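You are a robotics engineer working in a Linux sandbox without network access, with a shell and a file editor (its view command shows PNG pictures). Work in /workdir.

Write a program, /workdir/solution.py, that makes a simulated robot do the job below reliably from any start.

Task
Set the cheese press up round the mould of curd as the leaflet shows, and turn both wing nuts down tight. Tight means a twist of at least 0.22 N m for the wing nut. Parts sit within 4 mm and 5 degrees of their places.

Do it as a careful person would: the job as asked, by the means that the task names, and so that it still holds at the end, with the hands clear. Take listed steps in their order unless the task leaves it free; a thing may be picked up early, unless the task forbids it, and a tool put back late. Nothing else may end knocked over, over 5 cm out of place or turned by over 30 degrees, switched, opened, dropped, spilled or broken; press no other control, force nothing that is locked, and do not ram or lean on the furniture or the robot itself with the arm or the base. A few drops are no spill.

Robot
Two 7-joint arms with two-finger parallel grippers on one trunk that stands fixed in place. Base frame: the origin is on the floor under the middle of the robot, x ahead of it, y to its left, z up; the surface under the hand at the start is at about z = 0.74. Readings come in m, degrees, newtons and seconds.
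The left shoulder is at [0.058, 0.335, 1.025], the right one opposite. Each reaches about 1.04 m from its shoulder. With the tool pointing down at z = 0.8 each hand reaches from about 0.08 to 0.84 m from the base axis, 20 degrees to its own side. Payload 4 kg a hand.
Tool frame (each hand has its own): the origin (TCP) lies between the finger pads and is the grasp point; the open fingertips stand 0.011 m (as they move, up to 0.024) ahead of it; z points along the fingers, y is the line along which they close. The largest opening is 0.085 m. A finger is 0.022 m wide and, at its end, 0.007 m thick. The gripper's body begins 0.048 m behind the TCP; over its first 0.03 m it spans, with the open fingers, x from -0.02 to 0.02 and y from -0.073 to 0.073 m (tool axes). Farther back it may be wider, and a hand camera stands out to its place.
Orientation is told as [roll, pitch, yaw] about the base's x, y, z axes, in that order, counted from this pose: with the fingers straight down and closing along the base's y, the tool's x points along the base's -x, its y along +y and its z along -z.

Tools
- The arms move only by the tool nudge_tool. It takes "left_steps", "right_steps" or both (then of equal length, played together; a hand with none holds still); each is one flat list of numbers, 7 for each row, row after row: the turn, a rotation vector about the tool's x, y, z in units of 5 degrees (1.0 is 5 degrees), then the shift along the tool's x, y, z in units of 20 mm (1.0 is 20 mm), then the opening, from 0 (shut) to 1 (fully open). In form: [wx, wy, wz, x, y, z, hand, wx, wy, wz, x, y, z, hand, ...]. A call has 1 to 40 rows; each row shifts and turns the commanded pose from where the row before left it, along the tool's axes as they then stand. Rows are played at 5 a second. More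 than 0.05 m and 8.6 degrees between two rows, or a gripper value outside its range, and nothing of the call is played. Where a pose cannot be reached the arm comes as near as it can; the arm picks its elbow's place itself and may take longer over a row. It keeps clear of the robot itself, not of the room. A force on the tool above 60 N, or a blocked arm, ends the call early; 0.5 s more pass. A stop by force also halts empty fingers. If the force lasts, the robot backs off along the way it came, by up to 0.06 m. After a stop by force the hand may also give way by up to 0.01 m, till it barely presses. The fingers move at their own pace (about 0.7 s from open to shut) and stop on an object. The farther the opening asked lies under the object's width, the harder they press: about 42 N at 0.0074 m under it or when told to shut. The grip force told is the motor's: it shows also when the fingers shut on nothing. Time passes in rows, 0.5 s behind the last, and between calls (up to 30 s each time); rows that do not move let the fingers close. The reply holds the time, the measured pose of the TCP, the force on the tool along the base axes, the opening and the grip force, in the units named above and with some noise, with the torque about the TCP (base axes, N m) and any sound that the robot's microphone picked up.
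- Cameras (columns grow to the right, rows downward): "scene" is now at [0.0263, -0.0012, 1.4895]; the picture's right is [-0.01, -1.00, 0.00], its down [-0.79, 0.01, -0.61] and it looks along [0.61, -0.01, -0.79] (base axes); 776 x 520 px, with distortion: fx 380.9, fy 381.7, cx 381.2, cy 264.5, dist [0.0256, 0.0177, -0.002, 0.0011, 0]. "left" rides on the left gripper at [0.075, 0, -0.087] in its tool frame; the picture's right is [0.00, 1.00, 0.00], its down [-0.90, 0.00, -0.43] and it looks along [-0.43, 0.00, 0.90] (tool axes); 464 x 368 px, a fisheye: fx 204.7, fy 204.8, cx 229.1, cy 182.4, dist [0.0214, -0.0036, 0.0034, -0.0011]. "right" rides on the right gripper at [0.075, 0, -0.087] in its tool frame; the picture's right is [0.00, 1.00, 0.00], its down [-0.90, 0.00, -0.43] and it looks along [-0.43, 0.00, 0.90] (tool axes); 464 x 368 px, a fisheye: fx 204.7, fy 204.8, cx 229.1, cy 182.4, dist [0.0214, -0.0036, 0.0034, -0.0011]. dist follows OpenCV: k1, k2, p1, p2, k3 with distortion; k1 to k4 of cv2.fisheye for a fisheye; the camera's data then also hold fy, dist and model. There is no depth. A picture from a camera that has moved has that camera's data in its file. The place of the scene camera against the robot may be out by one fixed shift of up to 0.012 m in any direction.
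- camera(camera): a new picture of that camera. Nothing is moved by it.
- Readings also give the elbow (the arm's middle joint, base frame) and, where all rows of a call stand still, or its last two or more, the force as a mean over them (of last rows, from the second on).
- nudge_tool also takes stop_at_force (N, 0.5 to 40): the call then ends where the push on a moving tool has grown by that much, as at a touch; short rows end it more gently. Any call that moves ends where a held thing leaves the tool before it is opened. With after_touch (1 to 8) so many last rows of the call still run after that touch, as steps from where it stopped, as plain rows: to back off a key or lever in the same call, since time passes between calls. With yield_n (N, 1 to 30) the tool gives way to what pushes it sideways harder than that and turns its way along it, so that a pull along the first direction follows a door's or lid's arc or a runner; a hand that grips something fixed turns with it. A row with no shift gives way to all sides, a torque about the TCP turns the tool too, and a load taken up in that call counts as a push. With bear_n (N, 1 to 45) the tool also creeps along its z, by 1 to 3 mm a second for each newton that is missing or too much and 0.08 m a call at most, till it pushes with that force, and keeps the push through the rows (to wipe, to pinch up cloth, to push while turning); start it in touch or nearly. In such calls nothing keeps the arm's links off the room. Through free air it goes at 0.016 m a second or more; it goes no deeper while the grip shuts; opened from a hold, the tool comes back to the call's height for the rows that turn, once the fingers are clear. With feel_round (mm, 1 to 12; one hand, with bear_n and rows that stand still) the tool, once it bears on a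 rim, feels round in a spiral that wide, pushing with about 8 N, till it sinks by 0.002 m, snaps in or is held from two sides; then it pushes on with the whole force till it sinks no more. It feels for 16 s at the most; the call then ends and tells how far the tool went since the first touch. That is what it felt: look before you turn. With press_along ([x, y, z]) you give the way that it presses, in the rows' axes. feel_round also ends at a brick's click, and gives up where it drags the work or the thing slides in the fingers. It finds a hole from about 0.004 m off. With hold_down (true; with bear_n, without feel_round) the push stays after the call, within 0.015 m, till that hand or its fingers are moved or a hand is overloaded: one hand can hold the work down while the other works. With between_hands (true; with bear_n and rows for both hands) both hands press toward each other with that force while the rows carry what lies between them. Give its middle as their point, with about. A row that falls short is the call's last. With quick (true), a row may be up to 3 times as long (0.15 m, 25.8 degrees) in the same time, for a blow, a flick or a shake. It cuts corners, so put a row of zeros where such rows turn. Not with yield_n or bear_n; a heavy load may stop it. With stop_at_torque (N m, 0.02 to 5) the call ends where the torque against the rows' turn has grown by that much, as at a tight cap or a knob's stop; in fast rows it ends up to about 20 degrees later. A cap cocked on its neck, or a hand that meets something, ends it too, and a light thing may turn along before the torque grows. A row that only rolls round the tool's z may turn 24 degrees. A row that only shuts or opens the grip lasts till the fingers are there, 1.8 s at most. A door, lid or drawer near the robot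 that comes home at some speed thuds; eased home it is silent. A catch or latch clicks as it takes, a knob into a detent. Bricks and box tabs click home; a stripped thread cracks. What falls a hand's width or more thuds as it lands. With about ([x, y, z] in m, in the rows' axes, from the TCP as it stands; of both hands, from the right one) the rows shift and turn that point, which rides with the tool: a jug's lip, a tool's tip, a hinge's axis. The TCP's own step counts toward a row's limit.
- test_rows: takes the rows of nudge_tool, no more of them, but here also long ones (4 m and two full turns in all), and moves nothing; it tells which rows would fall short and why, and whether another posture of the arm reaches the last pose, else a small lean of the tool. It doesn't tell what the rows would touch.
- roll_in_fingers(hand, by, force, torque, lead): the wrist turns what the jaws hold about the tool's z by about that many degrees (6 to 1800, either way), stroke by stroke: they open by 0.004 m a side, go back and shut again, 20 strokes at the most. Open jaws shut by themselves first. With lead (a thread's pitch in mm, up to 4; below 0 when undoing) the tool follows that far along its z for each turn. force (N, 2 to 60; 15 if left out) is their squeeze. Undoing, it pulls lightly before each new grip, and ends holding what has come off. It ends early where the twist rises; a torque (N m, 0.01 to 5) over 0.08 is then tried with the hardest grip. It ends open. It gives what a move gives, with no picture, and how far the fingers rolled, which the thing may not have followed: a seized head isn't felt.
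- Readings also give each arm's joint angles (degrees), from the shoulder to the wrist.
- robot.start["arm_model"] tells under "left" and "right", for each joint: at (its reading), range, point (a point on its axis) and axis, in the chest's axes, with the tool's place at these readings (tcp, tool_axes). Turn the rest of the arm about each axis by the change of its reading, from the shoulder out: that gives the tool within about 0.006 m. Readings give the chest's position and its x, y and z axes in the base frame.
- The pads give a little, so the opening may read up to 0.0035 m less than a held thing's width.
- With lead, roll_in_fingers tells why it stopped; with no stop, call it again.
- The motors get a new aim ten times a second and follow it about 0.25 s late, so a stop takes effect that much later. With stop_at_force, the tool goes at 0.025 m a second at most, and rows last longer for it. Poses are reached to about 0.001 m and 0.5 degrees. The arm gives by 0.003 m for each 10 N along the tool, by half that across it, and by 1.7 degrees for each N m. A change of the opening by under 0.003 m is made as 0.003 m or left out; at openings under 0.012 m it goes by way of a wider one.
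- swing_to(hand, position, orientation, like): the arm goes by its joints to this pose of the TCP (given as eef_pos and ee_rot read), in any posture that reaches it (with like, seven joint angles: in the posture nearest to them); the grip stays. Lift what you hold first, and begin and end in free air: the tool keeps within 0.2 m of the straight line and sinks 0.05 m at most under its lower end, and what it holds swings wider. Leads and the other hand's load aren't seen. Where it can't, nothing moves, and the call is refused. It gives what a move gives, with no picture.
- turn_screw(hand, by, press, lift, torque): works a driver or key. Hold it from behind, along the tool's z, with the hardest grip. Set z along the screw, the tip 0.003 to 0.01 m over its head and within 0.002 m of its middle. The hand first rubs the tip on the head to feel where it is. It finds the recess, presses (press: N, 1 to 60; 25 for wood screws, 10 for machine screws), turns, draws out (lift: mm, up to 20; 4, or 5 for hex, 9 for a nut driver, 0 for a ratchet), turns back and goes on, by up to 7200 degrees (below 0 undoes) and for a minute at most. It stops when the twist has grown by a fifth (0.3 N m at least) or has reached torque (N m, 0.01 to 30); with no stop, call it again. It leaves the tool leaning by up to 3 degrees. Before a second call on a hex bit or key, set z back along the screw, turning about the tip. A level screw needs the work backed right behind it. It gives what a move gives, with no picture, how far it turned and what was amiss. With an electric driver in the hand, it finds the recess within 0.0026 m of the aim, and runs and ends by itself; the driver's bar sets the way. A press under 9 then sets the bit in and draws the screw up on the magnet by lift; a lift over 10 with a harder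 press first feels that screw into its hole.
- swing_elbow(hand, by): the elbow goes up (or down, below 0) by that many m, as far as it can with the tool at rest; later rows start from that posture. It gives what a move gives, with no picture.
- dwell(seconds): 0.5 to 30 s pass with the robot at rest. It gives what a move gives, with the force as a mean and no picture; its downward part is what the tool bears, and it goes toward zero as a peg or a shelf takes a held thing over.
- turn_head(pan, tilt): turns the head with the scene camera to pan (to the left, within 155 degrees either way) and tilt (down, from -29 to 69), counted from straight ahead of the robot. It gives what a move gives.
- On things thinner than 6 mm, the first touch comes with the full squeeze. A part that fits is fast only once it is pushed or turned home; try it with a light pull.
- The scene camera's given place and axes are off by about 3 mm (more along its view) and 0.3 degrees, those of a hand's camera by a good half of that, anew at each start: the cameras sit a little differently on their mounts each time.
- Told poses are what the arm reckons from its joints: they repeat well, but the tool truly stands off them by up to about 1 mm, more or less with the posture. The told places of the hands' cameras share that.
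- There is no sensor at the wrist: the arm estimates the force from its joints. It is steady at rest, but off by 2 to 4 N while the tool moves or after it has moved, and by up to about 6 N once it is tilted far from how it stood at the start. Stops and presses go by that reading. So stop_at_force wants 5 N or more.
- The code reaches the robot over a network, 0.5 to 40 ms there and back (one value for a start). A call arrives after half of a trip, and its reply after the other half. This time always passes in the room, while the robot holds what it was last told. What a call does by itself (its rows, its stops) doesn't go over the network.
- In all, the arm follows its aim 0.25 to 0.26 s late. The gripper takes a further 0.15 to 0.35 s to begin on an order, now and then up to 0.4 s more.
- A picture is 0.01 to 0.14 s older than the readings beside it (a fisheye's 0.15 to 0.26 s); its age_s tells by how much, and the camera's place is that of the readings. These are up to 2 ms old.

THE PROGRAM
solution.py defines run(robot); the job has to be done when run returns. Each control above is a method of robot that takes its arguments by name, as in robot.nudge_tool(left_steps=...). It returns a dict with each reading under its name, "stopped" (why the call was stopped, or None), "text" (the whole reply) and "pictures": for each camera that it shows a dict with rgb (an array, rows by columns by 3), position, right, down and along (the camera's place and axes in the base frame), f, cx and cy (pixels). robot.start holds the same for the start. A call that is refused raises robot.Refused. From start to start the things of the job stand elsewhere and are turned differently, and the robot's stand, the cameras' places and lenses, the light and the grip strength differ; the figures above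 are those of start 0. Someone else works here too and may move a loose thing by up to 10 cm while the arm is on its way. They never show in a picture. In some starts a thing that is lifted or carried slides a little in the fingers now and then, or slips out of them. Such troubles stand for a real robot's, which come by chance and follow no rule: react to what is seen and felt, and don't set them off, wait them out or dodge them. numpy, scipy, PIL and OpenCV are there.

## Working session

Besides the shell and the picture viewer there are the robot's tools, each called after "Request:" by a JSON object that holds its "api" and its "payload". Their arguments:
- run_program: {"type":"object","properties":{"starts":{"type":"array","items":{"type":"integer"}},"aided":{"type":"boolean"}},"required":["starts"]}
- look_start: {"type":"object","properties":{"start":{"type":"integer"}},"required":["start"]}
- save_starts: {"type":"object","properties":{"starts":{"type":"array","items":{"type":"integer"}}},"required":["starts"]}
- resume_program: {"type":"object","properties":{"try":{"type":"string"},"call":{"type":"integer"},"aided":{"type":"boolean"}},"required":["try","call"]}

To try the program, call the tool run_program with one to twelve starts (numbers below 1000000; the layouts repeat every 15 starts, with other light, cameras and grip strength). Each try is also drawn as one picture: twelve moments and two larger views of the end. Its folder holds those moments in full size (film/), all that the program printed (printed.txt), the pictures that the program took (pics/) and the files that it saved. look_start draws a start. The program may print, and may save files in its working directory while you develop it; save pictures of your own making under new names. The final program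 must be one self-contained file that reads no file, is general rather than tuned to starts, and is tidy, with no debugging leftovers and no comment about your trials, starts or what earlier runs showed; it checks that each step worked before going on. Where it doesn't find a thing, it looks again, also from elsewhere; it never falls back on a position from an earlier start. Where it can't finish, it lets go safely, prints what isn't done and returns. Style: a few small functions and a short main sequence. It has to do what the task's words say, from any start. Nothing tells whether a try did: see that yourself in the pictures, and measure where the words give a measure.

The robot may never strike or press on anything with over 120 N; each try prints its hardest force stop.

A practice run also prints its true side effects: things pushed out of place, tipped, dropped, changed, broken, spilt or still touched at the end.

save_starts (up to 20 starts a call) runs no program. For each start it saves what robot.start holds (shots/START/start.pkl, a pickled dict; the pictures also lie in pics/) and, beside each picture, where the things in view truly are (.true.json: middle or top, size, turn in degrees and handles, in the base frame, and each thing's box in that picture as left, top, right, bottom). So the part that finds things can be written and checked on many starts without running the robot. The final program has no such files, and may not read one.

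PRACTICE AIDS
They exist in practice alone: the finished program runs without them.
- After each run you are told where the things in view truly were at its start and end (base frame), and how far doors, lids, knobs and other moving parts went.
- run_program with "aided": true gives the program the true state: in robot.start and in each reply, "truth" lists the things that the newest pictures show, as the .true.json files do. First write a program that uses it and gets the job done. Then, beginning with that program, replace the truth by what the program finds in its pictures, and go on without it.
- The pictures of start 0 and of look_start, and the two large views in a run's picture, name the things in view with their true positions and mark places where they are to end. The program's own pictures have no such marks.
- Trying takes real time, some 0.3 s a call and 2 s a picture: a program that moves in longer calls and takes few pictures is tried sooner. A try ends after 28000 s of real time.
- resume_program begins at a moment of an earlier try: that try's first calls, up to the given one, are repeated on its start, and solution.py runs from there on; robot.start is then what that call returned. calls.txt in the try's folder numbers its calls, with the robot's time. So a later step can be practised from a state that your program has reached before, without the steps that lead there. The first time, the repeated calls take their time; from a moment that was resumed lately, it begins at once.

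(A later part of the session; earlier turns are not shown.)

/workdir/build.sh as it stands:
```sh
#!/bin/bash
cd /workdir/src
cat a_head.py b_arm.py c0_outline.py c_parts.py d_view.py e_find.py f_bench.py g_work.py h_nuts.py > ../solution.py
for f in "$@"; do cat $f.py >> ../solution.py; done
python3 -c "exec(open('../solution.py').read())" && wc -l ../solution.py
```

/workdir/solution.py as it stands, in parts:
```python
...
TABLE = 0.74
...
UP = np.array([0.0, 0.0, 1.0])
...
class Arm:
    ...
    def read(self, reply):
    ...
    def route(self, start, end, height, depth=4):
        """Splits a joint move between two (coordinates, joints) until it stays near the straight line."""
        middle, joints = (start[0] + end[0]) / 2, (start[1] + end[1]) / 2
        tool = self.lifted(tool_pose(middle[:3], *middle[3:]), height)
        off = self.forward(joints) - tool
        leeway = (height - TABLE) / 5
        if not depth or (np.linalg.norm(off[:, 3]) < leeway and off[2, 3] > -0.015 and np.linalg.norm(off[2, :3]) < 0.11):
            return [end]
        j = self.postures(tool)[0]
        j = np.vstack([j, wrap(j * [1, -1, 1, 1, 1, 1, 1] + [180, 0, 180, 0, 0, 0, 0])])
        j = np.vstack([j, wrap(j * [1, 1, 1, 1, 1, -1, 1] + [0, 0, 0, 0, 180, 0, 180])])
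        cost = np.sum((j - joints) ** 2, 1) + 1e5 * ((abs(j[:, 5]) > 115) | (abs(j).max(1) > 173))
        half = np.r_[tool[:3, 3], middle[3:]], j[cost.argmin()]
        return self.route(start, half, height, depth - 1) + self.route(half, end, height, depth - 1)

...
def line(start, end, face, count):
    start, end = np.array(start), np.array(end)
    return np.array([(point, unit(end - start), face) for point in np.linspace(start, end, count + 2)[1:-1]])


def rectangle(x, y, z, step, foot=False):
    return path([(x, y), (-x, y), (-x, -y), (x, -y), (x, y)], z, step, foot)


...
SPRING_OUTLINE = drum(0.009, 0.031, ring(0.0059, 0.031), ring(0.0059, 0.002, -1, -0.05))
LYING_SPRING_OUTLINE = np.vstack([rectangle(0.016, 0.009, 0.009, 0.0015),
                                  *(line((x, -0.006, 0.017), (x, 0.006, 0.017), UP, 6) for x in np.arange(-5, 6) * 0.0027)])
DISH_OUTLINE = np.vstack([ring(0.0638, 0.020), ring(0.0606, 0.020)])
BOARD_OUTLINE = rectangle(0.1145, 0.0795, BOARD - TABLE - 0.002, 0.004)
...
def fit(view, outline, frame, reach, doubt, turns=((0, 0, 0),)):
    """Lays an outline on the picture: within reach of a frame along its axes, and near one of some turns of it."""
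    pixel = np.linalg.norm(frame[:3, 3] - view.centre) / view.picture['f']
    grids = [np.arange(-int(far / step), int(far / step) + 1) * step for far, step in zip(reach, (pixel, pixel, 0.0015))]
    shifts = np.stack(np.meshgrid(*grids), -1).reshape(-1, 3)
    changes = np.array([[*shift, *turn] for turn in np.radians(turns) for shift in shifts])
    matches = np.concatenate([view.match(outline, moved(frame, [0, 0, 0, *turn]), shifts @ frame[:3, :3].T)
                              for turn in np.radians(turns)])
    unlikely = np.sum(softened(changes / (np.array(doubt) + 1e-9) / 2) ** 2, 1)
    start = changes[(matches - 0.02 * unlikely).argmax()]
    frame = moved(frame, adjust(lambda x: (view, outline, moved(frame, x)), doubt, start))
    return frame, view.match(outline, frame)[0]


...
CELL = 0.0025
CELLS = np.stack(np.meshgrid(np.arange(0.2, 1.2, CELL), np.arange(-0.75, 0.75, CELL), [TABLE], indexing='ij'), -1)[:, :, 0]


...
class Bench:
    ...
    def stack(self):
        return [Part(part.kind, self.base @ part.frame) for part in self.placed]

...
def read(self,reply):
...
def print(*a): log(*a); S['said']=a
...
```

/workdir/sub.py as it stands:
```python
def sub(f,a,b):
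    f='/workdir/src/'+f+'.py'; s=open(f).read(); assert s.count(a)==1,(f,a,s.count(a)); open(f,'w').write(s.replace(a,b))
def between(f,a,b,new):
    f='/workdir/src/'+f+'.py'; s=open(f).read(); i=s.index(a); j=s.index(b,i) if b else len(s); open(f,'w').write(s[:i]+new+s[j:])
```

```bash
cd /workdir; for s in 0 1; do echo == $s; grep -E "RESULT|force|STOP|SOUND|plan|set_down" runs/028_start$s/log.txt | cut -c1-200; done
```

```text
== 0
70 plan wing nut right cost 4 from [ 0.59 -0.42] h -48 tilt -30 to [ 0.59 -0.4 ] h -105 tilt 60
107    lower set_down short 3.3 F [-0.4  0.7  1.5] w 0.042 xy [ 588.8 -399.1]
118 force True (2, 3) right 10 [   0.58   -0.41    0.77 -106.69   25.  ]
160    lower set_down short 0.9 F [-2.6 -0.9  2.3] w 0.042 xy [ 700.4 -324.6]
164 RESULT wing nut upright (2, 3) 0.042 [ 0.7   -0.321  0.74 ] -179 ('wing nut', [0.701, -0.321, 0.751], -176.0, 0, [0.74, 0.762])
169 force True (0, 1) right 2 [ 0.69 -0.32  0.77  8.42 25.  ]
197    lower set_down short 1.3 F [-1.7 -2.3  1.8] w 0.0167 xy [ 695.5 -320.9]
201 RESULT wing nut upright (0, 1) 0.0167 [ 0.7   -0.321  0.74 ] -179 ('wing nut', [0.701, -0.321, 0.751], 177.0, 0, [0.74, 0.762])
209 force True (2, 3) right 11 [ 0.7  -0.33  0.77 86.44 40.  ]
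259    lower set_down short 0.7 F [ 1.  -0.1 -1.1] w 0.0416 xy [ 579.8 -314.1]
264 RESULT wing nut upright (2, 3) 0.0416 [ 0.58  -0.321  0.74 ] -178 ('wing nut', [0.58, -0.324, 0.751], 1.0, 0, [0.74, 0.762])
279 force True (0, 1) right 17 [ 0.57 -0.33  0.77  2.18 40.  ]
308    lower set_down short 1.6 F [-3.5 -2.2  0.6] w 0.0167 xy [ 690.7 -321.3]
313 RESULT wing nut upright (0, 1) 0.0167 [ 0.7   -0.321  0.74 ] -179 ('wing nut', [0.701, -0.321, 0.751], 0.0, 0, [0.74, 0.762])
322 force True (2, 3) right 75 [ 0.7  -0.33  0.76 87.35 55.  ]
354    lower set_down short 0.6 F [-1.1  0.7  1.7] w 0.042 xy [ 641.9 -262.6]
359 RESULT wing nut upright (2, 3) 0.042 [ 0.64  -0.251  0.74 ] -172 ('wing nut', [0.64, -0.25, 0.751], 11.0, 0, [0.74, 0.762])
366 force True (0, 1) left 25 [ 0.63 -0.25  0.77  9.21 55.  ]
404    lower set_down short 1.2 F [-1.1  0.   1.8] w 0.0167 xy [ 566.8 -253.4]
408 RESULT wing nut upright (0, 1) 0.0167 [ 0.58  -0.251  0.74 ] -171 ('wing nut', [0.582, -0.25, 0.751], 12.0, 0, [0.74, 0.762])
417 plan wing nut left cost 4 from [0.73 0.33] h 145 tilt -38 to [0.73 0.34] h -60 tilt 52
464    lower set_down short 1.6 F [-2.8  0.   4.9] w 0.042 xy [727.  337.4]
485 RESULT no plan
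494 RESULT no plan
502 force True (2, 3) left 40 [  0.73   0.33   0.77 -62.03  40.  ]
543    lower set_down short 2.2 F [-1.6 -0.5  2.6] w 0.042 xy [ 580.1 -313.4]
547 RESULT wing nut upright (2, 3) 0.042 [ 0.58  -0.321  0.74 ] -178 ('wing nut', [0.58, -0.32, 0.751], 3.0, 0, [0.74, 0.762])
564 force True (0, 1) right 17 [ 0.57 -0.32  0.77  2.18 40.  ]
594    lower set_down short 1.4 F [-0.5 -1.9  1.8] w 0.0167 xy [ 692.  -321.6]
598 RESULT wing nut upright (0, 1) 0.0167 [ 0.7   -0.321  0.74 ] -179 ('wing nut', [0.701, -0.321, 0.751], 2.0, 0, [0.74, 0.762])
606 RESULT no plan
614 force True (0, 1) right 38 [ 0.69 -0.32  0.77  0.52 55.  ]
642    lower set_down short 1.6 F [-2.4 -2.5 -1.5] w 0.0167 xy [ 686.7 -321.2]
646 RESULT wing nut upright (0, 1) 0.0167 [ 0.7   -0.321  0.74 ] -179 ('wing nut', [0.701, -0.321, 0.751], 3.0, 0, [0.74, 0.762])
== 1
64 plan wing nut left cost 37 from [0.67 0.36] h 66 tilt -38 to [0.65 0.36] h -15 tilt 52
104    lower set_down short 2.5 F [ 1.6 -1.9  4.5] w 0.0419 xy [648.  357.8]
123 RESULT no plan
130 RESULT no plan
138 RESULT no plan
145 RESULT no plan
152 RESULT no plan
162 RESULT no plan
184 plan wing nut right cost 0 from [ 0.64 -0.44] h 27 tilt -0 to [ 0.7  -0.32] h 1 tilt -0
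215    lower set_down short 1.9 F [0.1 2.  4.4] w 0.0416 xy [ 697.3 -319.9]
227 force False (2, 3) right 9 [  0.7   -0.32   0.77 -84.57  25.  ]
257 RESULT the fingers missed the wing nut
```

```bash
cd /workdir && ./build.sh && python -m pyflakes solution.py 2>&1 | head; python - <<'E'
import re,ast
s=open('solution.py').read(); t=ast.parse(s)
print(len(s.split('\n')),[ (i+1,len(l)) for i,l in enumerate(s.split('\n')) if len(l)>120])
names=set()
for n in ast.walk(t):
    if isinstance(n,(ast.FunctionDef,ast.ClassDef)): names.add(n.name)
    if isinstance(n,ast.Name) and isinstance(n.ctx,ast.Store) and n.id.isupper(): names.add(n.id)
    if isinstance(n,(ast.Import,ast.ImportFrom)): names|={a.asname or a.name for a in n.names}
    if isinstance(n,ast.AnnAssign): names.add(n.target.id)
print([n for n in names if len(re.findall(r'\b'+n+r'\b',s))<2])
print(re.findall(r'open\(|pickle|truth',s))
E
```

```text
1315 ../solution.py
python3.13: No module named pyflakes
1316 [(183, 122), (368, 124), (704, 121), (744, 123)]
['run']
[]
```

```bash
cd /workdir && cat > ed6.py <<'E'
from sub import *
sub('b_arm',"""        leeway = (height - TABLE) / 5
        if not depth or (np.linalg.norm(off[:, 3]) < leeway and off[2, 3] > -0.015 and np.linalg.norm(off[2, :3]) < 0.11):
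""","""        near = np.linalg.norm(off[:, 3]) < (height - TABLE) / 5 and off[2, 3] > -0.015
        if not depth or (near and np.linalg.norm(off[2, :3]) < 0.11):
""")
sub('c0_outline',"""LYING_SPRING_OUTLINE = np.vstack([rectangle(0.016, 0.009, 0.009, 0.0015),
                                  *(line((x, -0.006, 0.017), (x, 0.006, 0.017), UP, 6) for x in np.arange(-5, 6) * 0.0027)])
""","""COILS = [line((x, -0.006, 0.017), (x, 0.006, 0.017), UP, 6) for x in np.arange(-5, 6) * 0.0027]
LYING_SPRING_OUTLINE = np.vstack([rectangle(0.016, 0.009, 0.009, 0.0015), *COILS])
""")
sub('d_view',"""    grids = [np.arange(-int(far / step), int(far / step) + 1) * step for far, step in zip(reach, (pixel, pixel, 0.0015))]
""","""    steps = pixel, pixel, 0.0015
    grids = [np.arange(-int(far / step), int(far / step) + 1) * step for far, step in zip(reach, steps)]
""")
sub('e_find',"""CELLS = np.stack(np.meshgrid(np.arange(0.2, 1.2, CELL), np.arange(-0.75, 0.75, CELL), [TABLE], indexing='ij'), -1)[:, :, 0]
""","""CELLS = np.dstack(np.meshgrid(np.arange(0.2, 1.2, CELL), np.arange(-0.75, 0.75, CELL), [TABLE], indexing='ij'))
""")
E
python ed6.py && ./build.sh && python - <<'E'
import numpy as np
exec(open('/workdir/solution.py').read())
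old=np.stack(np.meshgrid(np.arange(0.2, 1.2, CELL), np.arange(-0.75, 0.75, CELL), [TABLE], indexing='ij'), -1)[:, :, 0]
print(CELLS.shape,np.array_equal(old,CELLS))
E
cp solution.py sol_029.py
```

```text
1316 ../solution.py
(400, 600, 3) True
```

Request:
{"api": "run_program", "payload": {"starts": [100,101,102,103,104,105,106,107,108,109,110,111]}}

```text
start 100: the program ran to its end; ended at 1506 s after 822 calls; force stops 0; side effects: none; picture: runs/029_start100/film.png
truly, at the start (base frame, m): whey dish middle [0.73, 0.401, 0.75], turned -92.0 degrees; cheese mould middle [0.455, -0.418, 0.77], turned -152.0 degrees; yellow pressing disc middle [0.632, 0.145, 0.755], turned -86.0 degrees; red pusher block middle [0.656, -0.396, 0.758], turned -98.0 degrees; wooden pressing bar middle [0.596, 0.329, 0.749], turned -72.0 degrees; metal top bar middle [0.452, -0.146, 0.745], turned -107.0 degrees; spring middle [0.826, 0.09, 0.756], turned -166.0 degrees; brass collar middle [0.812, -0.049, 0.744], turned 104.0 degrees; spring middle [0.631, -0.311, 0.756], turned -119.0 degrees; brass collar middle [0.724, -0.288, 0.744], turned 120.0 degrees; wing nut middle [0.508, 0.291, 0.748], turned 123.0 degrees; wing nut middle [0.631, -0.227, 0.748], turned 10.0 degrees; cheese press base middle [0.61, -0.05, 0.838], turned -90.0 degrees
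truly, at the end (base frame, m): whey dish middle [0.611, -0.049, 0.78], turned 179.0 degrees; cheese mould middle [0.61, -0.049, 0.803], turned 27.0 degrees; yellow pressing disc middle [0.611, -0.048, 0.822], turned 5.0 degrees; red pusher block middle [0.612, -0.048, 0.835], turned -23.0 degrees; wooden pressing bar middle [0.611, -0.05, 0.862], turned -90.0 degrees; metal top bar middle [0.611, -0.049, 0.908], turned -90.0 degrees; spring middle [0.61, 0.039, 0.887], turned 72.0 degrees; brass collar middle [0.611, 0.038, 0.918], turned -163.0 degrees; spring middle [0.609, -0.137, 0.886], turned -92.0 degrees; brass collar middle [0.61, -0.137, 0.917], turned 151.0 degrees; wing nut middle [0.61, 0.038, 0.933], turned 61.0 degrees; wing nut middle [0.61, -0.138, 0.932], turned -30.0 degrees
truly, parts that move: goods wagon rear wheel turns from 0 (shut) to 360 (open) degrees: -0 at the start, -0 to -0 on the way, -0 at the end; milk wagon rear wheel turns from 0 (shut) to 360 (open) degrees: -0 at the start, -0 to -0 on the way, -0 at the end
The press is set up and both wing nuts are tight.

start 101: the program ran to its end; ended at 1899 s after 1006 calls; force stops 0; side effects: none; picture: runs/029_start101/film.png
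truly, at the start (base frame, m): whey dish middle [0.625, 0.237, 0.75], turned -95.0 degrees; cheese mould middle [0.663, -0.197, 0.77], turned -76.0 degrees; yellow pressing disc middle [0.471, 0.185, 0.755], turned -103.0 degrees; red pusher block middle [0.429, -0.068, 0.758], turned -133.0 degrees; wooden pressing bar middle [0.355, 0.145, 0.749], turned -86.0 degrees; metal top bar middle [0.432, -0.225, 0.745], turned 85.0 degrees; spring middle [0.35, 0.337, 0.756], turned 87.0 degrees; brass collar middle [0.65, 0.436, 0.744], turned -138.0 degrees; spring middle [0.685, -0.037, 0.756], turned 79.0 degrees; brass collar middle [0.513, -0.381, 0.744], turned -62.0 degrees; wing nut middle [0.468, 0.342, 0.748], turned -139.0 degrees; wing nut middle [0.553, -0.279, 0.748], turned 18.0 degrees; cheese press base middle [0.56, 0.0, 0.838], turned -90.0 degrees
truly, at the end (base frame, m): whey dish middle [0.561, 0.001, 0.78], turned 101.0 degrees; cheese mould middle [0.56, 0.001, 0.803], turned 15.0 degrees; yellow pressing disc middle [0.56, 0.0, 0.822], turned -118.0 degrees; red pusher block middle [0.56, 0.0, 0.835], turned -147.0 degrees; wooden pressing bar middle [0.561, -0.001, 0.862], turned -90.0 degrees; metal top bar middle [0.561, 0.001, 0.908], turned -91.0 degrees; spring middle [0.561, 0.087, 0.887], turned -123.0 degrees; brass collar middle [0.56, 0.087, 0.918], turned 39.0 degrees; spring middle [0.561, -0.087, 0.886], turned -126.0 degrees; brass collar middle [0.561, -0.088, 0.917], turned 124.0 degrees; wing nut middle [0.56, 0.088, 0.933], turned 58.0 degrees; wing nut middle [0.56, -0.088, 0.932], turned -19.0 degrees
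Trying again: the left arm was stopped in row 6 (left hand): the held thing left the tool; the commanded pose is now the measured one.
Trying again: the right arm was stopped in row 1 (right hand): the held thing left the tool; the commanded pose is now the measured one.
The press is set up and both wing nuts are tight.

start 102: the program ran to its end; ended at 1781 s after 972 calls; force stops 0; side effects: none; picture: runs/029_start102/film.png
truly, at the start (base frame, m): whey dish middle [0.777, 0.31, 0.75], turned -61.0 degrees; cheese mould middle [0.811, -0.19, 0.77], turned -80.0 degrees; yellow pressing disc middle [0.606, 0.28, 0.755], turned -84.0 degrees; red pusher block middle [0.521, -0.222, 0.758], turned 33.0 degrees; wooden pressing bar middle [0.504, 0.222, 0.749], turned -87.0 degrees; metal top bar middle [0.515, -0.052, 0.745], turned -84.0 degrees; spring middle [0.576, 0.124, 0.756], turned 47.0 degrees; brass collar middle [0.794, 0.481, 0.744], turned -180.0 degrees; spring middle [0.598, -0.109, 0.756], turned 139.0 degrees; brass collar middle [0.624, -0.287, 0.744], turned -12.0 degrees; wing nut middle [0.612, 0.423, 0.748], turned 55.0 degrees; wing nut middle [0.513, -0.366, 0.748], turned 77.0 degrees; cheese press base middle [0.71, 0.05, 0.838], turned -90.0 degrees
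truly, at the end (base frame, m): whey dish middle [0.71, 0.051, 0.779], turned -154.0 degrees; cheese mould middle [0.709, 0.05, 0.803], turned -6.0 degrees; yellow pressing disc middle [0.71, 0.051, 0.822], turned -145.0 degrees; red pusher block middle [0.71, 0.05, 0.835], turned 93.0 degrees; wooden pressing bar middle [0.71, 0.049, 0.862], turned -91.0 degrees; metal top bar middle [0.71, 0.05, 0.908], turned -91.0 degrees; spring middle [0.708, -0.038, 0.886], turned 15.0 degrees; brass collar middle [0.709, -0.038, 0.916], turned 58.0 degrees; spring middle [0.711, 0.138, 0.887], turned 52.0 degrees; brass collar middle [0.711, 0.138, 0.918], turned 83.0 degrees; wing nut middle [0.711, 0.137, 0.933], turned 104.0 degrees; wing nut middle [0.708, -0.039, 0.932], turned -33.0 degrees
The press is set up and both wing nuts are tight.

start 103: the program ran to its end; ended at 2065 s after 1171 calls; force stops 0; side effects: none; picture: runs/029_start103/film.png
truly, at the start (base frame, m): whey dish middle [0.516, 0.112, 0.75], turned -18.0 degrees; cheese mould middle [0.742, -0.503, 0.77], turned 121.0 degrees; yellow pressing disc middle [0.411, 0.287, 0.755], turned -74.0 degrees; red pusher block middle [0.838, -0.16, 0.758], turned -119.0 degrees; wooden pressing bar middle [0.369, 0.017, 0.749], turned -72.0 degrees; metal top bar middle [0.401, -0.286, 0.745], turned -99.0 degrees; spring middle [0.69, 0.271, 0.756], turned -66.0 degrees; brass collar middle [0.726, -0.052, 0.744], turned -59.0 degrees; spring middle [0.533, -0.531, 0.756], turned 119.0 degrees; brass collar middle [0.62, -0.437, 0.744], turned 96.0 degrees; wing nut middle [0.535, 0.256, 0.748], turned -95.0 degrees; wing nut middle [0.603, -0.508, 0.748], turned 172.0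 degrees; cheese press base middle [0.56, -0.1, 0.838], turned -90.0 degrees
truly, at the end (base frame, m): whey dish middle [0.559, -0.099, 0.779], turned -17.0 degrees; cheese mould middle [0.56, -0.099, 0.803], turned -146.0 degrees; yellow pressing disc middle [0.56, -0.099, 0.822], turned -164.0 degrees; red pusher block middle [0.559, -0.098, 0.835], turned -120.0 degrees; wooden pressing bar middle [0.56, -0.099, 0.862], turned -90.0 degrees; metal top bar middle [0.56, -0.1, 0.908], turned 90.0 degrees; spring middle [0.56, -0.011, 0.887], turned 130.0 degrees; brass collar middle [0.561, -0.011, 0.918], turned 179.0 degrees; spring middle [0.561, -0.187, 0.886], turned -61.0 degrees; brass collar middle [0.56, -0.187, 0.916], turned -98.0 degrees; wing nut middle [0.56, -0.188, 0.932], turned 96.0 degrees; wing nut middle [0.561, -0.012, 0.933], turned 91.0 degrees
Trying again: the fingers missed the wing nut.
The press is set up and both wing nuts are tight.

start 104: the program ran to its end; ended at 1769 s after 975 calls; force stops 0; side effects: none; picture: runs/029_start104/film.png
truly, at the start (base frame, m): whey dish middle [0.724, 0.225, 0.75], turned -104.0 degrees; cheese mould middle [0.761, -0.391, 0.77], turned 120.0 degrees; yellow pressing disc middle [0.547, 0.333, 0.755], turned 21.0 degrees; red pusher block middle [0.836, -0.069, 0.758], turned -164.0 degrees; wooden pressing bar middle [0.468, 0.096, 0.749], turned -86.0 degrees; metal top bar middle [0.561, -0.284, 0.745], turned 146.0 degrees; spring middle [0.524, 0.173, 0.756], turned 91.0 degrees; brass collar middle [0.651, 0.469, 0.744], turned 28.0 degrees; spring middle [0.646, -0.392, 0.756], turned 58.0 degrees; brass collar middle [0.534, -0.059, 0.744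], turned 113.0 degrees; wing nut middle [0.687, 0.404, 0.748], turned -82.0 degrees; wing nut middle [0.467, -0.107, 0.748], turned -13.0 degrees; cheese press base middle [0.66, 0.0, 0.838], turned -90.0 degrees
truly, at the end (base frame, m): whey dish middle [0.66, 0.001, 0.78], turned 165.0 degrees; cheese mould middle [0.66, 0.002, 0.803], turned -149.0 degrees; yellow pressing disc middle [0.66, 0.002, 0.822], turned -50.0 degrees; red pusher block middle [0.661, 0.002, 0.835], turned -165.0 degrees; wooden pressing bar middle [0.661, 0.0, 0.862], turned -90.0 degrees; metal top bar middle [0.66, 0.0, 0.908], turned -90.0 degrees; spring middle [0.66, 0.09, 0.887], turned 76.0 degrees; brass collar middle [0.661, 0.088, 0.918], turned -171.0 degrees; spring middle [0.66, -0.087, 0.886], turned -129.0 degrees; brass collar middle [0.66, -0.087, 0.917], turned 10.0 degrees; wing nut middle [0.66, -0.088, 0.932], turned -166.0 degrees; wing nut middle [0.66, 0.088, 0.933], turned -103.0 degrees
Trying again: the right arm was stopped in row 5 (right hand): the held thing left the tool; the commanded pose is now the measured one.
Trying again: the pusher block does not go into its place.
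The press is set up and both wing nuts are tight.

start 105: the program ran to its end; ended at 1568 s after 852 calls; force stops 0; side effects: none; picture: runs/029_start105/film.png
truly, at the start (base frame, m): whey dish middle [0.64, 0.205, 0.75], turned 88.0 degrees; cheese mould middle [0.749, -0.221, 0.77], turned -160.0 degrees; yellow pressing disc middle [0.461, 0.346, 0.755], turned -84.0 degrees; red pusher block middle [0.783, -0.086, 0.758], turned 134.0 degrees; wooden pressing bar middle [0.432, 0.169, 0.749], turned -89.0 degrees; metal top bar middle [0.478, -0.106, 0.745], turned -92.0 degrees; spring middle [0.747, 0.24, 0.756], turned 60.0 degrees; brass collar middle [0.636, 0.324, 0.744], turned -44.0 degrees; spring middle [0.768, -0.433, 0.756], turned 33.0 degrees; brass collar middle [0.544, -0.189, 0.744], turned -26.0 degrees; wing nut middle [0.733, 0.324, 0.748], turned -125.0 degrees; wing nut middle [0.586, -0.413, 0.748], turned 43.0 degrees; cheese press base middle [0.61, 0.0, 0.838], turned -90.0 degrees
truly, at the end (base frame, m): whey dish middle [0.603, -0.004, 0.78], turned -81.0 degrees; cheese mould middle [0.602, -0.003, 0.803], turned -80.0 degrees; yellow pressing disc middle [0.603, -0.004, 0.822], turned -166.0 degrees; red pusher block middle [0.604, -0.005, 0.835], turned 127.0 degrees; wooden pressing bar middle [0.603, -0.003, 0.862], turned -96.0 degrees; metal top bar middle [0.604, -0.005, 0.908], turned -96.0 degrees; spring middle [0.593, -0.093, 0.886], turned -80.0 degrees; brass collar middle [0.594, -0.091, 0.917], turned 141.0 degrees; spring middle [0.613, 0.085, 0.887], turned -168.0 degrees; brass collar middle [0.613, 0.083, 0.918], turned -26.0 degrees; wing nut middle [0.593, -0.091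, 0.932], turned -50.0 degrees; wing nut middle [0.612, 0.084, 0.933], turned -6.0 degrees
Trying again: the right arm was stopped in row 3 (right hand): the held thing left the tool; the commanded pose is now the measured one.
Trying again: the fingers missed the pressing disc.
The press is set up and both wing nuts are tight.

start 106: the program ran to its end; ended at 1801 s after 976 calls; force stops 0; side effects: none; picture: runs/029_start106/film.png
truly, at the start (base frame, m): whey dish middle [0.68, 0.248, 0.75], turned -96.0 degrees; cheese mould middle [0.536, -0.421, 0.77], turned 97.0 degrees; yellow pressing disc middle [0.534, 0.213, 0.755], turned -87.0 degrees; red pusher block middle [0.475, 0.108, 0.758], turned 143.0 degrees; wooden pressing bar middle [0.416, 0.268, 0.749], turned 101.0 degrees; metal top bar middle [0.576, -0.25, 0.745], turned 31.0 degrees; spring middle [0.583, 0.342, 0.756], turned 96.0 degrees; brass collar middle [0.729, 0.369, 0.744], turned 63.0 degrees; spring middle [0.852, -0.248, 0.756], turned 172.0 degrees; brass collar middle [0.713, -0.175, 0.744], turned -139.0 degrees; wing nut middle [0.662, 0.353, 0.748], turned 155.0 degrees; wing nut middle [0.64, -0.435, 0.748], turned -61.0 degrees; cheese press base middle [0.61, 0.0, 0.838], turned -90.0 degrees
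truly, at the end (base frame, m): whey dish middle [0.611, 0.0, 0.779], turned 118.0 degrees; cheese mould middle [0.61, 0.001, 0.803], turned -82.0 degrees; yellow pressing disc middle [0.61, 0.0, 0.822], turned -143.0 degrees; red pusher block middle [0.61, 0.001, 0.835], turned 166.0 degrees; wooden pressing bar middle [0.611, 0.001, 0.862], turned -91.0 degrees; metal top bar middle [0.611, 0.001, 0.908], turned 89.0 degrees; spring middle [0.61, -0.087, 0.886], turned -32.0 degrees; brass collar middle [0.61, -0.088, 0.917], turned -92.0 degrees; spring middle [0.612, 0.089, 0.887], turned -93.0 degrees; brass collar middle [0.612, 0.088, 0.918], turned -113.0 degrees; wing nut middle [0.609, -0.088, 0.932], turned 136.0 degrees; wing nut middle [0.611, 0.088, 0.933], turned -2.0 degrees
Trying again: the left arm was stopped on its way.
The press is set up and both wing nuts are tight.

start 107: the program ran to its end; ended at 1860 s after 1074 calls; force stops 0; side effects: none; picture: runs/029_start107/film.png
truly, at the start (base frame, m): whey dish middle [0.661, 0.174, 0.75], turned 79.0 degrees; cheese mould middle [0.812, -0.476, 0.77], turned -138.0 degrees; yellow pressing disc middle [0.516, 0.145, 0.755], turned -86.0 degrees; red pusher block middle [0.614, -0.226, 0.758], turned -48.0 degrees; wooden pressing bar middle [0.421, 0.143, 0.749], turned -84.0 degrees; metal top bar middle [0.444, -0.121, 0.745], turned -90.0 degrees; spring middle [0.681, 0.332, 0.756], turned 10.0 degrees; brass collar middle [0.437, 0.352, 0.744], turned 36.0 degrees; spring middle [0.58, -0.386, 0.756], turned 158.0 degrees; brass collar middle [0.554, -0.251, 0.744], turned 175.0 degrees; wing nut middle [0.792, 0.191, 0.748], turned -33.0 degrees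; wing nut middle [0.618, -0.52, 0.748], turned 176.0 degrees; cheese press base middle [0.61, -0.05, 0.838], turned -90.0 degrees
truly, at the end (base frame, m): whey dish middle [0.61, -0.049, 0.779], turned -54.0 degrees; cheese mould middle [0.609, -0.049, 0.803], turned -47.0 degrees; yellow pressing disc middle [0.61, -0.049, 0.822], turned -87.0 degrees; red pusher block middle [0.61, -0.049, 0.835], turned -124.0 degrees; wooden pressing bar middle [0.611, -0.05, 0.862], turned -91.0 degrees; metal top bar middle [0.61, -0.049, 0.908], turned -91.0 degrees; spring middle [0.61, -0.137, 0.886], turned -139.0 degrees; brass collar middle [0.609, -0.137, 0.916], turned -134.0 degrees; spring middle [0.611, 0.039, 0.887], turned -38.0 degrees; brass collar middle [0.612, 0.038, 0.918], turned -36.0 degrees; wing nut middle [0.609, -0.138, 0.932], turned -86.0 degrees; wing nut middle [0.611, 0.038, 0.933], turned 90.0 degrees
Trying again: something is in the way beside the cheese mould.
The press is set up and both wing nuts are tight.

start 108: the program ran to its end; ended at 935 s after 547 calls; force stops 0; side effects: none; picture: runs/029_start108/film.png
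truly, at the start (base frame, m): whey dish middle [0.684, 0.205, 0.75], turned -100.0 degrees; cheese mould middle [0.691, -0.277, 0.77], turned 119.0 degrees; yellow pressing disc middle [0.521, 0.328, 0.755], turned 79.0 degrees; red pusher block middle [0.811, -0.303, 0.758], turned -19.0 degrees; wooden pressing bar middle [0.416, 0.238, 0.749], turned -103.0 degrees; metal top bar middle [0.438, -0.277, 0.745], turned 79.0 degrees; spring middle [0.54, 0.245, 0.756], turned -116.0 degrees; brass collar middle [0.705, 0.354, 0.744], turned -4.0 degrees; spring middle [0.41, 0.002, 0.756], turned 118.0 degrees; brass collar middle [0.547, -0.179, 0.744], turned 79.0 degrees; wing nut middle [0.623, 0.416, 0.748], turned 96.0 degrees; wing nut middle [0.838, -0.042, 0.748], turned 41.0 degrees; cheese press base middle [0.61, 0.0, 0.838], turned -90.0 degrees; leaflet middle [0.923, 0.279, 0.873], turned -83.0 degrees
truly, at the end (base frame, m): whey dish middle [0.61, 0.0, 0.78], turned 113.0 degrees; cheese mould middle [0.61, 0.0, 0.804], turned -149.0 degrees; yellow pressing disc middle [0.61, 0.0, 0.823], turned 4.0 degrees; red pusher block middle [0.61, 0.001, 0.836], turned -18.0 degrees; wooden pressing bar middle [0.61, -0.001, 0.863], turned 90.0 degrees; metal top bar middle [0.61, -0.001, 0.909], turned -90.0 degrees; spring middle [0.611, -0.09, 0.888], turned 80.0 degrees; brass collar middle [0.609, -0.087, 0.918], turned -171.0 degrees; spring middle [0.61, 0.086, 0.888], turned -125.0 degrees; brass collar middle [0.61, 0.087, 0.918], turned 83.0 degrees; wing nut middle [0.623, 0.416, 0.748], turned 96.0 degrees; wing nut middle [0.894, -0.099, 0.748], turned 38.0 degrees
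Trying again: the fingers missed the pusher block.
Trying again: the fingers missed the wing nut.
Trying again: the fingers missed the wing nut.
Trying again: the fingers missed the wing nut.
Trying again: the fingers missed the wing nut.
Trying again: the fingers missed the wing nut.
Trying again: the fingers missed the wing nut.
Trying again: the fingers missed the wing nut.
Trying again: the fingers missed the wing nut.
Trying again: the fingers missed the wing nut.
Stopped because the fingers missed the wing nut. Not done: placing the wing nut, placing the wing nut, tightening the wing nuts.

start 109: the program ran to its end; ended at 1471 s after 818 calls; force stops 0; side effects: none; picture: runs/029_start109/film.png
truly, at the start (base frame, m): whey dish middle [0.717, 0.172, 0.75], turned -134.0 degrees; cheese mould middle [0.813, -0.143, 0.77], turned -16.0 degrees; yellow pressing disc middle [0.524, 0.345, 0.755], turned -173.0 degrees; red pusher block middle [0.839, -0.329, 0.758], turned 8.0 degrees; wooden pressing bar middle [0.464, 0.041, 0.749], turned -81.0 degrees; metal top bar middle [0.557, -0.294, 0.745], turned 99.0 degrees; spring middle [0.66, 0.368, 0.756], turned 19.0 degrees; brass collar middle [0.56, 0.134, 0.744], turned 118.0 degrees; spring middle [0.628, -0.237, 0.756], turned -133.0 degrees; brass collar middle [0.64, -0.321, 0.744], turned 34.0 degrees; wing nut middle [0.728, 0.305, 0.748], turned 178.0 degrees; wing nut middle [0.74, -0.251, 0.748], turned -105.0 degrees; cheese press base middle [0.61, -0.05, 0.838], turned -90.0 degrees
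truly, at the end (base frame, m): whey dish middle [0.611, -0.049, 0.78], turned 137.0 degrees; cheese mould middle [0.61, -0.049, 0.803], turned 43.0 degrees; yellow pressing disc middle [0.61, -0.049, 0.822], turned 112.0 degrees; red pusher block middle [0.61, -0.048, 0.835], turned -8.0 degrees; wooden pressing bar middle [0.61, -0.049, 0.862], turned -90.0 degrees; metal top bar middle [0.611, -0.049, 0.908], turned -91.0 degrees; spring middle [0.611, -0.138, 0.886], turned -129.0 degrees; brass collar middle [0.611, 0.038, 0.918], turned -154.0 degrees; spring middle [0.611, 0.04, 0.887], turned -120.0 degrees; brass collar middle [0.61, -0.137, 0.917], turned 61.0 degrees; wing nut middle [0.611, 0.038, 0.933], turned 61.0 degrees; wing nut middle [0.61, -0.138, 0.932], turned -26.0 degrees
The press is set up and both wing nuts are tight.

start 110: the program ran to its end; ended at 1974 s after 1037 calls; force stops 0; side effects: none; picture: runs/029_start110/film.png
truly, at the start (base frame, m): whey dish middle [0.773, 0.215, 0.75], turned -82.0 degrees; cheese mould middle [0.78, -0.393, 0.77], turned 16.0 degrees; yellow pressing disc middle [0.627, 0.149, 0.755], turned -81.0 degrees; red pusher block middle [0.638, -0.278, 0.758], turned 158.0 degrees; wooden pressing bar middle [0.514, 0.222, 0.749], turned 87.0 degrees; metal top bar middle [0.544, -0.342, 0.745], turned 108.0 degrees; spring middle [0.639, 0.311, 0.756], turned -144.0 degrees; brass collar middle [0.634, 0.254, 0.744], turned 64.0 degrees; spring middle [0.761, -0.3, 0.756], turned 29.0 degrees; brass collar middle [0.606, -0.492, 0.744], turned -48.0 degrees; wing nut middle [0.845, 0.02, 0.748], turned -70.0 degrees; wing nut middle [0.645, -0.379, 0.748], turned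 79.0 degrees; cheese press base middle [0.71, -0.05, 0.838], turned -90.0 degrees
truly, at the end (base frame, m): whey dish middle [0.711, -0.05, 0.779], turned -174.0 degrees; cheese mould middle [0.71, -0.05, 0.803], turned -1.0 degrees; yellow pressing disc middle [0.71, -0.049, 0.822], turned -126.0 degrees; red pusher block middle [0.71, -0.05, 0.835], turned 98.0 degrees; wooden pressing bar middle [0.71, -0.05, 0.862], turned 89.0 degrees; metal top bar middle [0.711, -0.05, 0.908], turned -91.0 degrees; spring middle [0.711, 0.039, 0.887], turned 77.0 degrees; brass collar middle [0.712, 0.038, 0.918], turned -78.0 degrees; spring middle [0.708, -0.137, 0.886], turned 74.0 degrees; brass collar middle [0.709, -0.138, 0.917], turned 122.0 degrees; wing nut middle [0.709, -0.138, 0.932], turned 134.0 degrees; wing nut middle [0.711, 0.038, 0.933], turned -1.0 degrees
Trying again: the right arm was stopped in row 5 (right hand): the held thing left the tool; the commanded pose is now the measured one.
Trying again: the fingers missed the brass collar.
Trying again: something is in the way beside the wing nut.
Trying again: the fingers missed the wing nut.
Trying again: the fingers missed the wing nut.
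Trying again: the right arm was stopped in row 3 (right hand): the held thing left the tool; the commanded pose is now the measured one.
Trying again: the fingers missed the wing nut.
The press is set up and both wing nuts are tight.

start 111: the program ran to its end; ended at 1680 s after 876 calls; force stops 0; side effects: none; picture: runs/029_start111/film.png
truly, at the start (base frame, m): whey dish middle [0.645, 0.167, 0.75], turned -179.0 degrees; cheese mould middle [0.492, -0.27, 0.77], turned -47.0 degrees; yellow pressing disc middle [0.399, 0.239, 0.755], turned -40.0 degrees; red pusher block middle [0.781, -0.289, 0.758], turned 132.0 degrees; wooden pressing bar middle [0.348, 0.031, 0.749], turned 116.0 degrees; metal top bar middle [0.348, -0.281, 0.745], turned -68.0 degrees; spring middle [0.548, 0.259, 0.756], turned -52.0 degrees; brass collar middle [0.484, 0.128, 0.744], turned -63.0 degrees; spring middle [0.602, -0.304, 0.756], turned 1.0 degrees; brass collar middle [0.694, -0.145, 0.744], turned -152.0 degrees; wing nut middle [0.504, 0.384, 0.748], turned -146.0 degrees; wing nut middle [0.477, -0.412, 0.748], turned 110.0 degrees; cheese press base middle [0.51, -0.05, 0.838], turned -90.0 degrees; leaflet middle [0.847, 0.279, 0.873], turned -87.0 degrees
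truly, at the end (base frame, m): whey dish middle [0.51, -0.05, 0.78], turned 32.0 degrees; cheese mould middle [0.51, -0.05, 0.803], turned 118.0 degrees; yellow pressing disc middle [0.509, -0.05, 0.822], turned -115.0 degrees; red pusher block middle [0.509, -0.05, 0.835], turned 130.0 degrees; wooden pressing bar middle [0.51, -0.052, 0.862], turned 89.0 degrees; metal top bar middle [0.511, -0.051, 0.908], turned -91.0 degrees; spring middle [0.511, 0.036, 0.887], turned 144.0 degrees; brass collar middle [0.512, 0.037, 0.918], turned 26.0 degrees; spring middle [0.51, -0.138, 0.886], turned 153.0 degrees; brass collar middle [0.51, -0.139, 0.917], turned 90.0 degrees; wing nut middle [0.511, 0.037, 0.933], turned 61.0 degrees; wing nut middle [0.509, -0.139, 0.932], turned 175.0 degrees
Trying again: the fingers missed the pusher block.
The press is set up and both wing nuts are tight.
```

```bash
cd /workdir; ls runs/029_start108 runs/029_start108/pics | head -20; ls runs/029_start108/pics/*.png | tail -14; tail -n 200 runs/029_start108/calls.txt | head -60 | tr '\n' ';'; ./build.sh x_lib x_debug
```

```text
runs/029_start108:
calls.txt
film
film.png
pics
printed.txt
solution.py

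runs/029_start108/pics:
000_left.json
000_left.png
000_right.json
000_right.png
000_scene.json
000_scene.png
014_scene.json
014_scene.png
019_left.json
019_left.png
026_right.json
runs/029_start108/pics/388_left.png
runs/029_start108/pics/391_left.png
runs/029_start108/pics/403_left.png
runs/029_start108/pics/412_right.png
runs/029_start108/pics/428_right.png
runs/029_start108/pics/446_right.png
runs/029_start108/pics/465_right.png
runs/029_start108/pics/482_right.png
runs/029_start108/pics/501_right.png
runs/029_start108/pics/519_right.png
runs/029_start108/pics/525_right.png
runs/029_start108/pics/544_right.png
runs/029_start108/pics/563_right.png
runs/029_start108/pics/581_right.png
348 619.0 s nudge_tool;349 619.7 s nudge_tool;350 620.4 s nudge_tool;351 621.2 s nudge_tool;352 621.9 s nudge_tool;353 625.0 s nudge_tool;354 626.2 s nudge_tool;355 627.3 s nudge_tool;356 628.2 s nudge_tool;357 629.6 s nudge_tool;358 630.8 s dwell;359 630.8 s camera;360 634.5 s swing_to;361 638.0 s swing_to;362 638.7 s nudge_tool;363 641.8 s swing_to;364 644.8 s swing_to;365 647.1 s nudge_tool;366 648.2 s dwell;367 648.3 s camera;368 650.5 s nudge_tool;369 651.9 s nudge_tool;370 653.9 s swing_to;371 656.2 s nudge_tool;372 657.6 s nudge_tool;373 661.8 s nudge_tool;374 662.5 s nudge_tool;375 663.8 s nudge_tool;376 665.4 s nudge_tool;377 666.5 s nudge_tool;378 669.1 s nudge_tool;379 671.9 s swing_to;380 674.1 s nudge_tool;381 675.2 s dwell;382 675.3 s camera;383 677.5 s nudge_tool;384 679.2 s nudge_tool;385 681.2 s swing_to;386 683.6 s nudge_tool;387 684.6 s nudge_tool;388 688.7 s nudge_tool;389 689.5 s nudge_tool;390 690.2 s nudge_tool;391 690.9 s nudge_tool;392 691.7 s nudge_tool;393 693.0 s nudge_tool;394 694.3 s nudge_tool;395 695.5 s nudge_tool;396 697.2 s nudge_tool;397 699.2 s swing_to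;398 701.5 s nudge_tool;399 702.6 s dwell;400 702.6 s camera;401 704.7 s nudge_tool;402 706.4 s nudge_tool;403 708.4 s swing_to;404 710.7 s nudge_tool;405 712.1 s nudge_tool;406 716.3 s nudge_tool;407 717.0 s nudge_tool;1421 ../solution.py
```

Request:
{"api": "run_program", "payload": {"starts": [108,105,110], "aided": true}}

```text
start 108: the program ran to its end; ended at 1954 s after 1058 calls; force stops 0; side effects: none; picture: runs/030_start108/film.png
truly, at the start (base frame, m): whey dish middle [0.684, 0.205, 0.75], turned -100.0 degrees; cheese mould middle [0.691, -0.277, 0.77], turned 119.0 degrees; yellow pressing disc middle [0.521, 0.328, 0.755], turned 79.0 degrees; red pusher block middle [0.811, -0.303, 0.758], turned -19.0 degrees; wooden pressing bar middle [0.416, 0.238, 0.749], turned -103.0 degrees; metal top bar middle [0.438, -0.277, 0.745], turned 79.0 degrees; spring middle [0.54, 0.245, 0.756], turned -116.0 degrees; brass collar middle [0.705, 0.354, 0.744], turned -4.0 degrees; spring middle [0.41, 0.002, 0.756], turned 118.0 degrees; brass collar middle [0.547, -0.179, 0.744], turned 79.0 degrees; wing nut middle [0.623, 0.416, 0.748], turned 96.0 degrees; wing nut middle [0.838, -0.042, 0.748], turned 41.0 degrees; cheese press base middle [0.61, 0.0, 0.838], turned -90.0 degrees; leaflet middle [0.923, 0.279, 0.873], turned -83.0 degrees
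truly, at the end (base frame, m): whey dish middle [0.611, 0.002, 0.779], turned 112.0 degrees; cheese mould middle [0.61, 0.001, 0.803], turned -149.0 degrees; yellow pressing disc middle [0.611, 0.002, 0.822], turned 4.0 degrees; red pusher block middle [0.611, 0.003, 0.835], turned -47.0 degrees; wooden pressing bar middle [0.612, 0.001, 0.862], turned 90.0 degrees; metal top bar middle [0.611, 0.0, 0.908], turned -90.0 degrees; spring middle [0.61, 0.088, 0.887], turned 78.0 degrees; brass collar middle [0.611, -0.087, 0.916], turned -173.0 degrees; spring middle [0.611, -0.088, 0.886], turned -124.0 degrees; brass collar middle [0.611, 0.088, 0.918], turned 85.0 degrees; wing nut middle [0.611, -0.088, 0.932], turned 74.0 degrees; wing nut middle [0.611, 0.088, 0.933], turned 87.0 degrees
t 1953.8 The press is set up and both wing nuts are tight.

start 105: the program ran to its end; ended at 1520 s after 802 calls; force stops 0; side effects: none; picture: runs/030_start105/film.png
truly, at the start (base frame, m): whey dish middle [0.64, 0.205, 0.75], turned 88.0 degrees; cheese mould middle [0.749, -0.221, 0.77], turned -160.0 degrees; yellow pressing disc middle [0.461, 0.346, 0.755], turned -84.0 degrees; red pusher block middle [0.783, -0.086, 0.758], turned 134.0 degrees; wooden pressing bar middle [0.432, 0.169, 0.749], turned -89.0 degrees; metal top bar middle [0.478, -0.106, 0.745], turned -92.0 degrees; spring middle [0.747, 0.24, 0.756], turned 60.0 degrees; brass collar middle [0.636, 0.324, 0.744], turned -44.0 degrees; spring middle [0.768, -0.433, 0.756], turned 33.0 degrees; brass collar middle [0.544, -0.189, 0.744], turned -26.0 degrees; wing nut middle [0.733, 0.324, 0.748], turned -125.0 degrees; wing nut middle [0.586, -0.413, 0.748],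 turned 43.0 degrees; cheese press base middle [0.61, 0.0, 0.838], turned -90.0 degrees
truly, at the end (base frame, m): whey dish middle [0.609, 0.0, 0.78], turned -76.0 degrees; cheese mould middle [0.609, 0.001, 0.803], turned -71.0 degrees; yellow pressing disc middle [0.609, 0.001, 0.822], turned -175.0 degrees; red pusher block middle [0.609, 0.0, 0.835], turned 136.0 degrees; wooden pressing bar middle [0.61, 0.0, 0.862], turned -91.0 degrees; metal top bar middle [0.61, 0.0, 0.908], turned -92.0 degrees; spring middle [0.608, -0.087, 0.886], turned -73.0 degrees; brass collar middle [0.608, -0.088, 0.917], turned 144.0 degrees; spring middle [0.612, 0.089, 0.887], turned -163.0 degrees; brass collar middle [0.612, 0.087, 0.918], turned -26.0 degrees; wing nut middle [0.608, -0.088, 0.932], turned -43.0 degrees; wing nut middle [0.612, 0.088, 0.933], turned 0.0 degrees
t 1520.4 The press is set up and both wing nuts are tight.

start 110: the program ran to its end; ended at 2194 s after 1165 calls; force stops 0; side effects: none; picture: runs/030_start110/film.png
truly, at the start (base frame, m): whey dish middle [0.773, 0.215, 0.75], turned -82.0 degrees; cheese mould middle [0.78, -0.393, 0.77], turned 16.0 degrees; yellow pressing disc middle [0.627, 0.149, 0.755], turned -81.0 degrees; red pusher block middle [0.638, -0.278, 0.758], turned 158.0 degrees; wooden pressing bar middle [0.514, 0.222, 0.749], turned 87.0 degrees; metal top bar middle [0.544, -0.342, 0.745], turned 108.0 degrees; spring middle [0.639, 0.311, 0.756], turned -144.0 degrees; brass collar middle [0.634, 0.254, 0.744], turned 64.0 degrees; spring middle [0.761, -0.3, 0.756], turned 29.0 degrees; brass collar middle [0.606, -0.492, 0.744], turned -48.0 degrees; wing nut middle [0.845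, 0.02, 0.748], turned -70.0 degrees; wing nut middle [0.645, -0.379, 0.748], turned 79.0 degrees; cheese press base middle [0.71, -0.05, 0.838], turned -90.0 degrees
truly, at the end (base frame, m): whey dish middle [0.707, -0.05, 0.779], turned -176.0 degrees; cheese mould middle [0.707, -0.049, 0.803], turned 107.0 degrees; yellow pressing disc middle [0.707, -0.049, 0.822], turned -126.0 degrees; red pusher block middle [0.707, -0.048, 0.835], turned 100.0 degrees; wooden pressing bar middle [0.708, -0.05, 0.862], turned 90.0 degrees; metal top bar middle [0.707, -0.049, 0.908], turned -90.0 degrees; spring middle [0.708, 0.039, 0.887], turned 80.0 degrees; brass collar middle [0.708, 0.038, 0.918], turned -49.0 degrees; spring middle [0.708, -0.136, 0.886], turned 74.0 degrees; brass collar middle [0.707, -0.137, 0.916], turned 126.0 degrees; wing nut middle [0.707, 0.038, 0.933], turned 107.0 degrees; wing nut middle [0.708, -0.138, 0.932], turned -83.0 degrees
t 2194.4 The press is set up and both wing nuts are tight.
```

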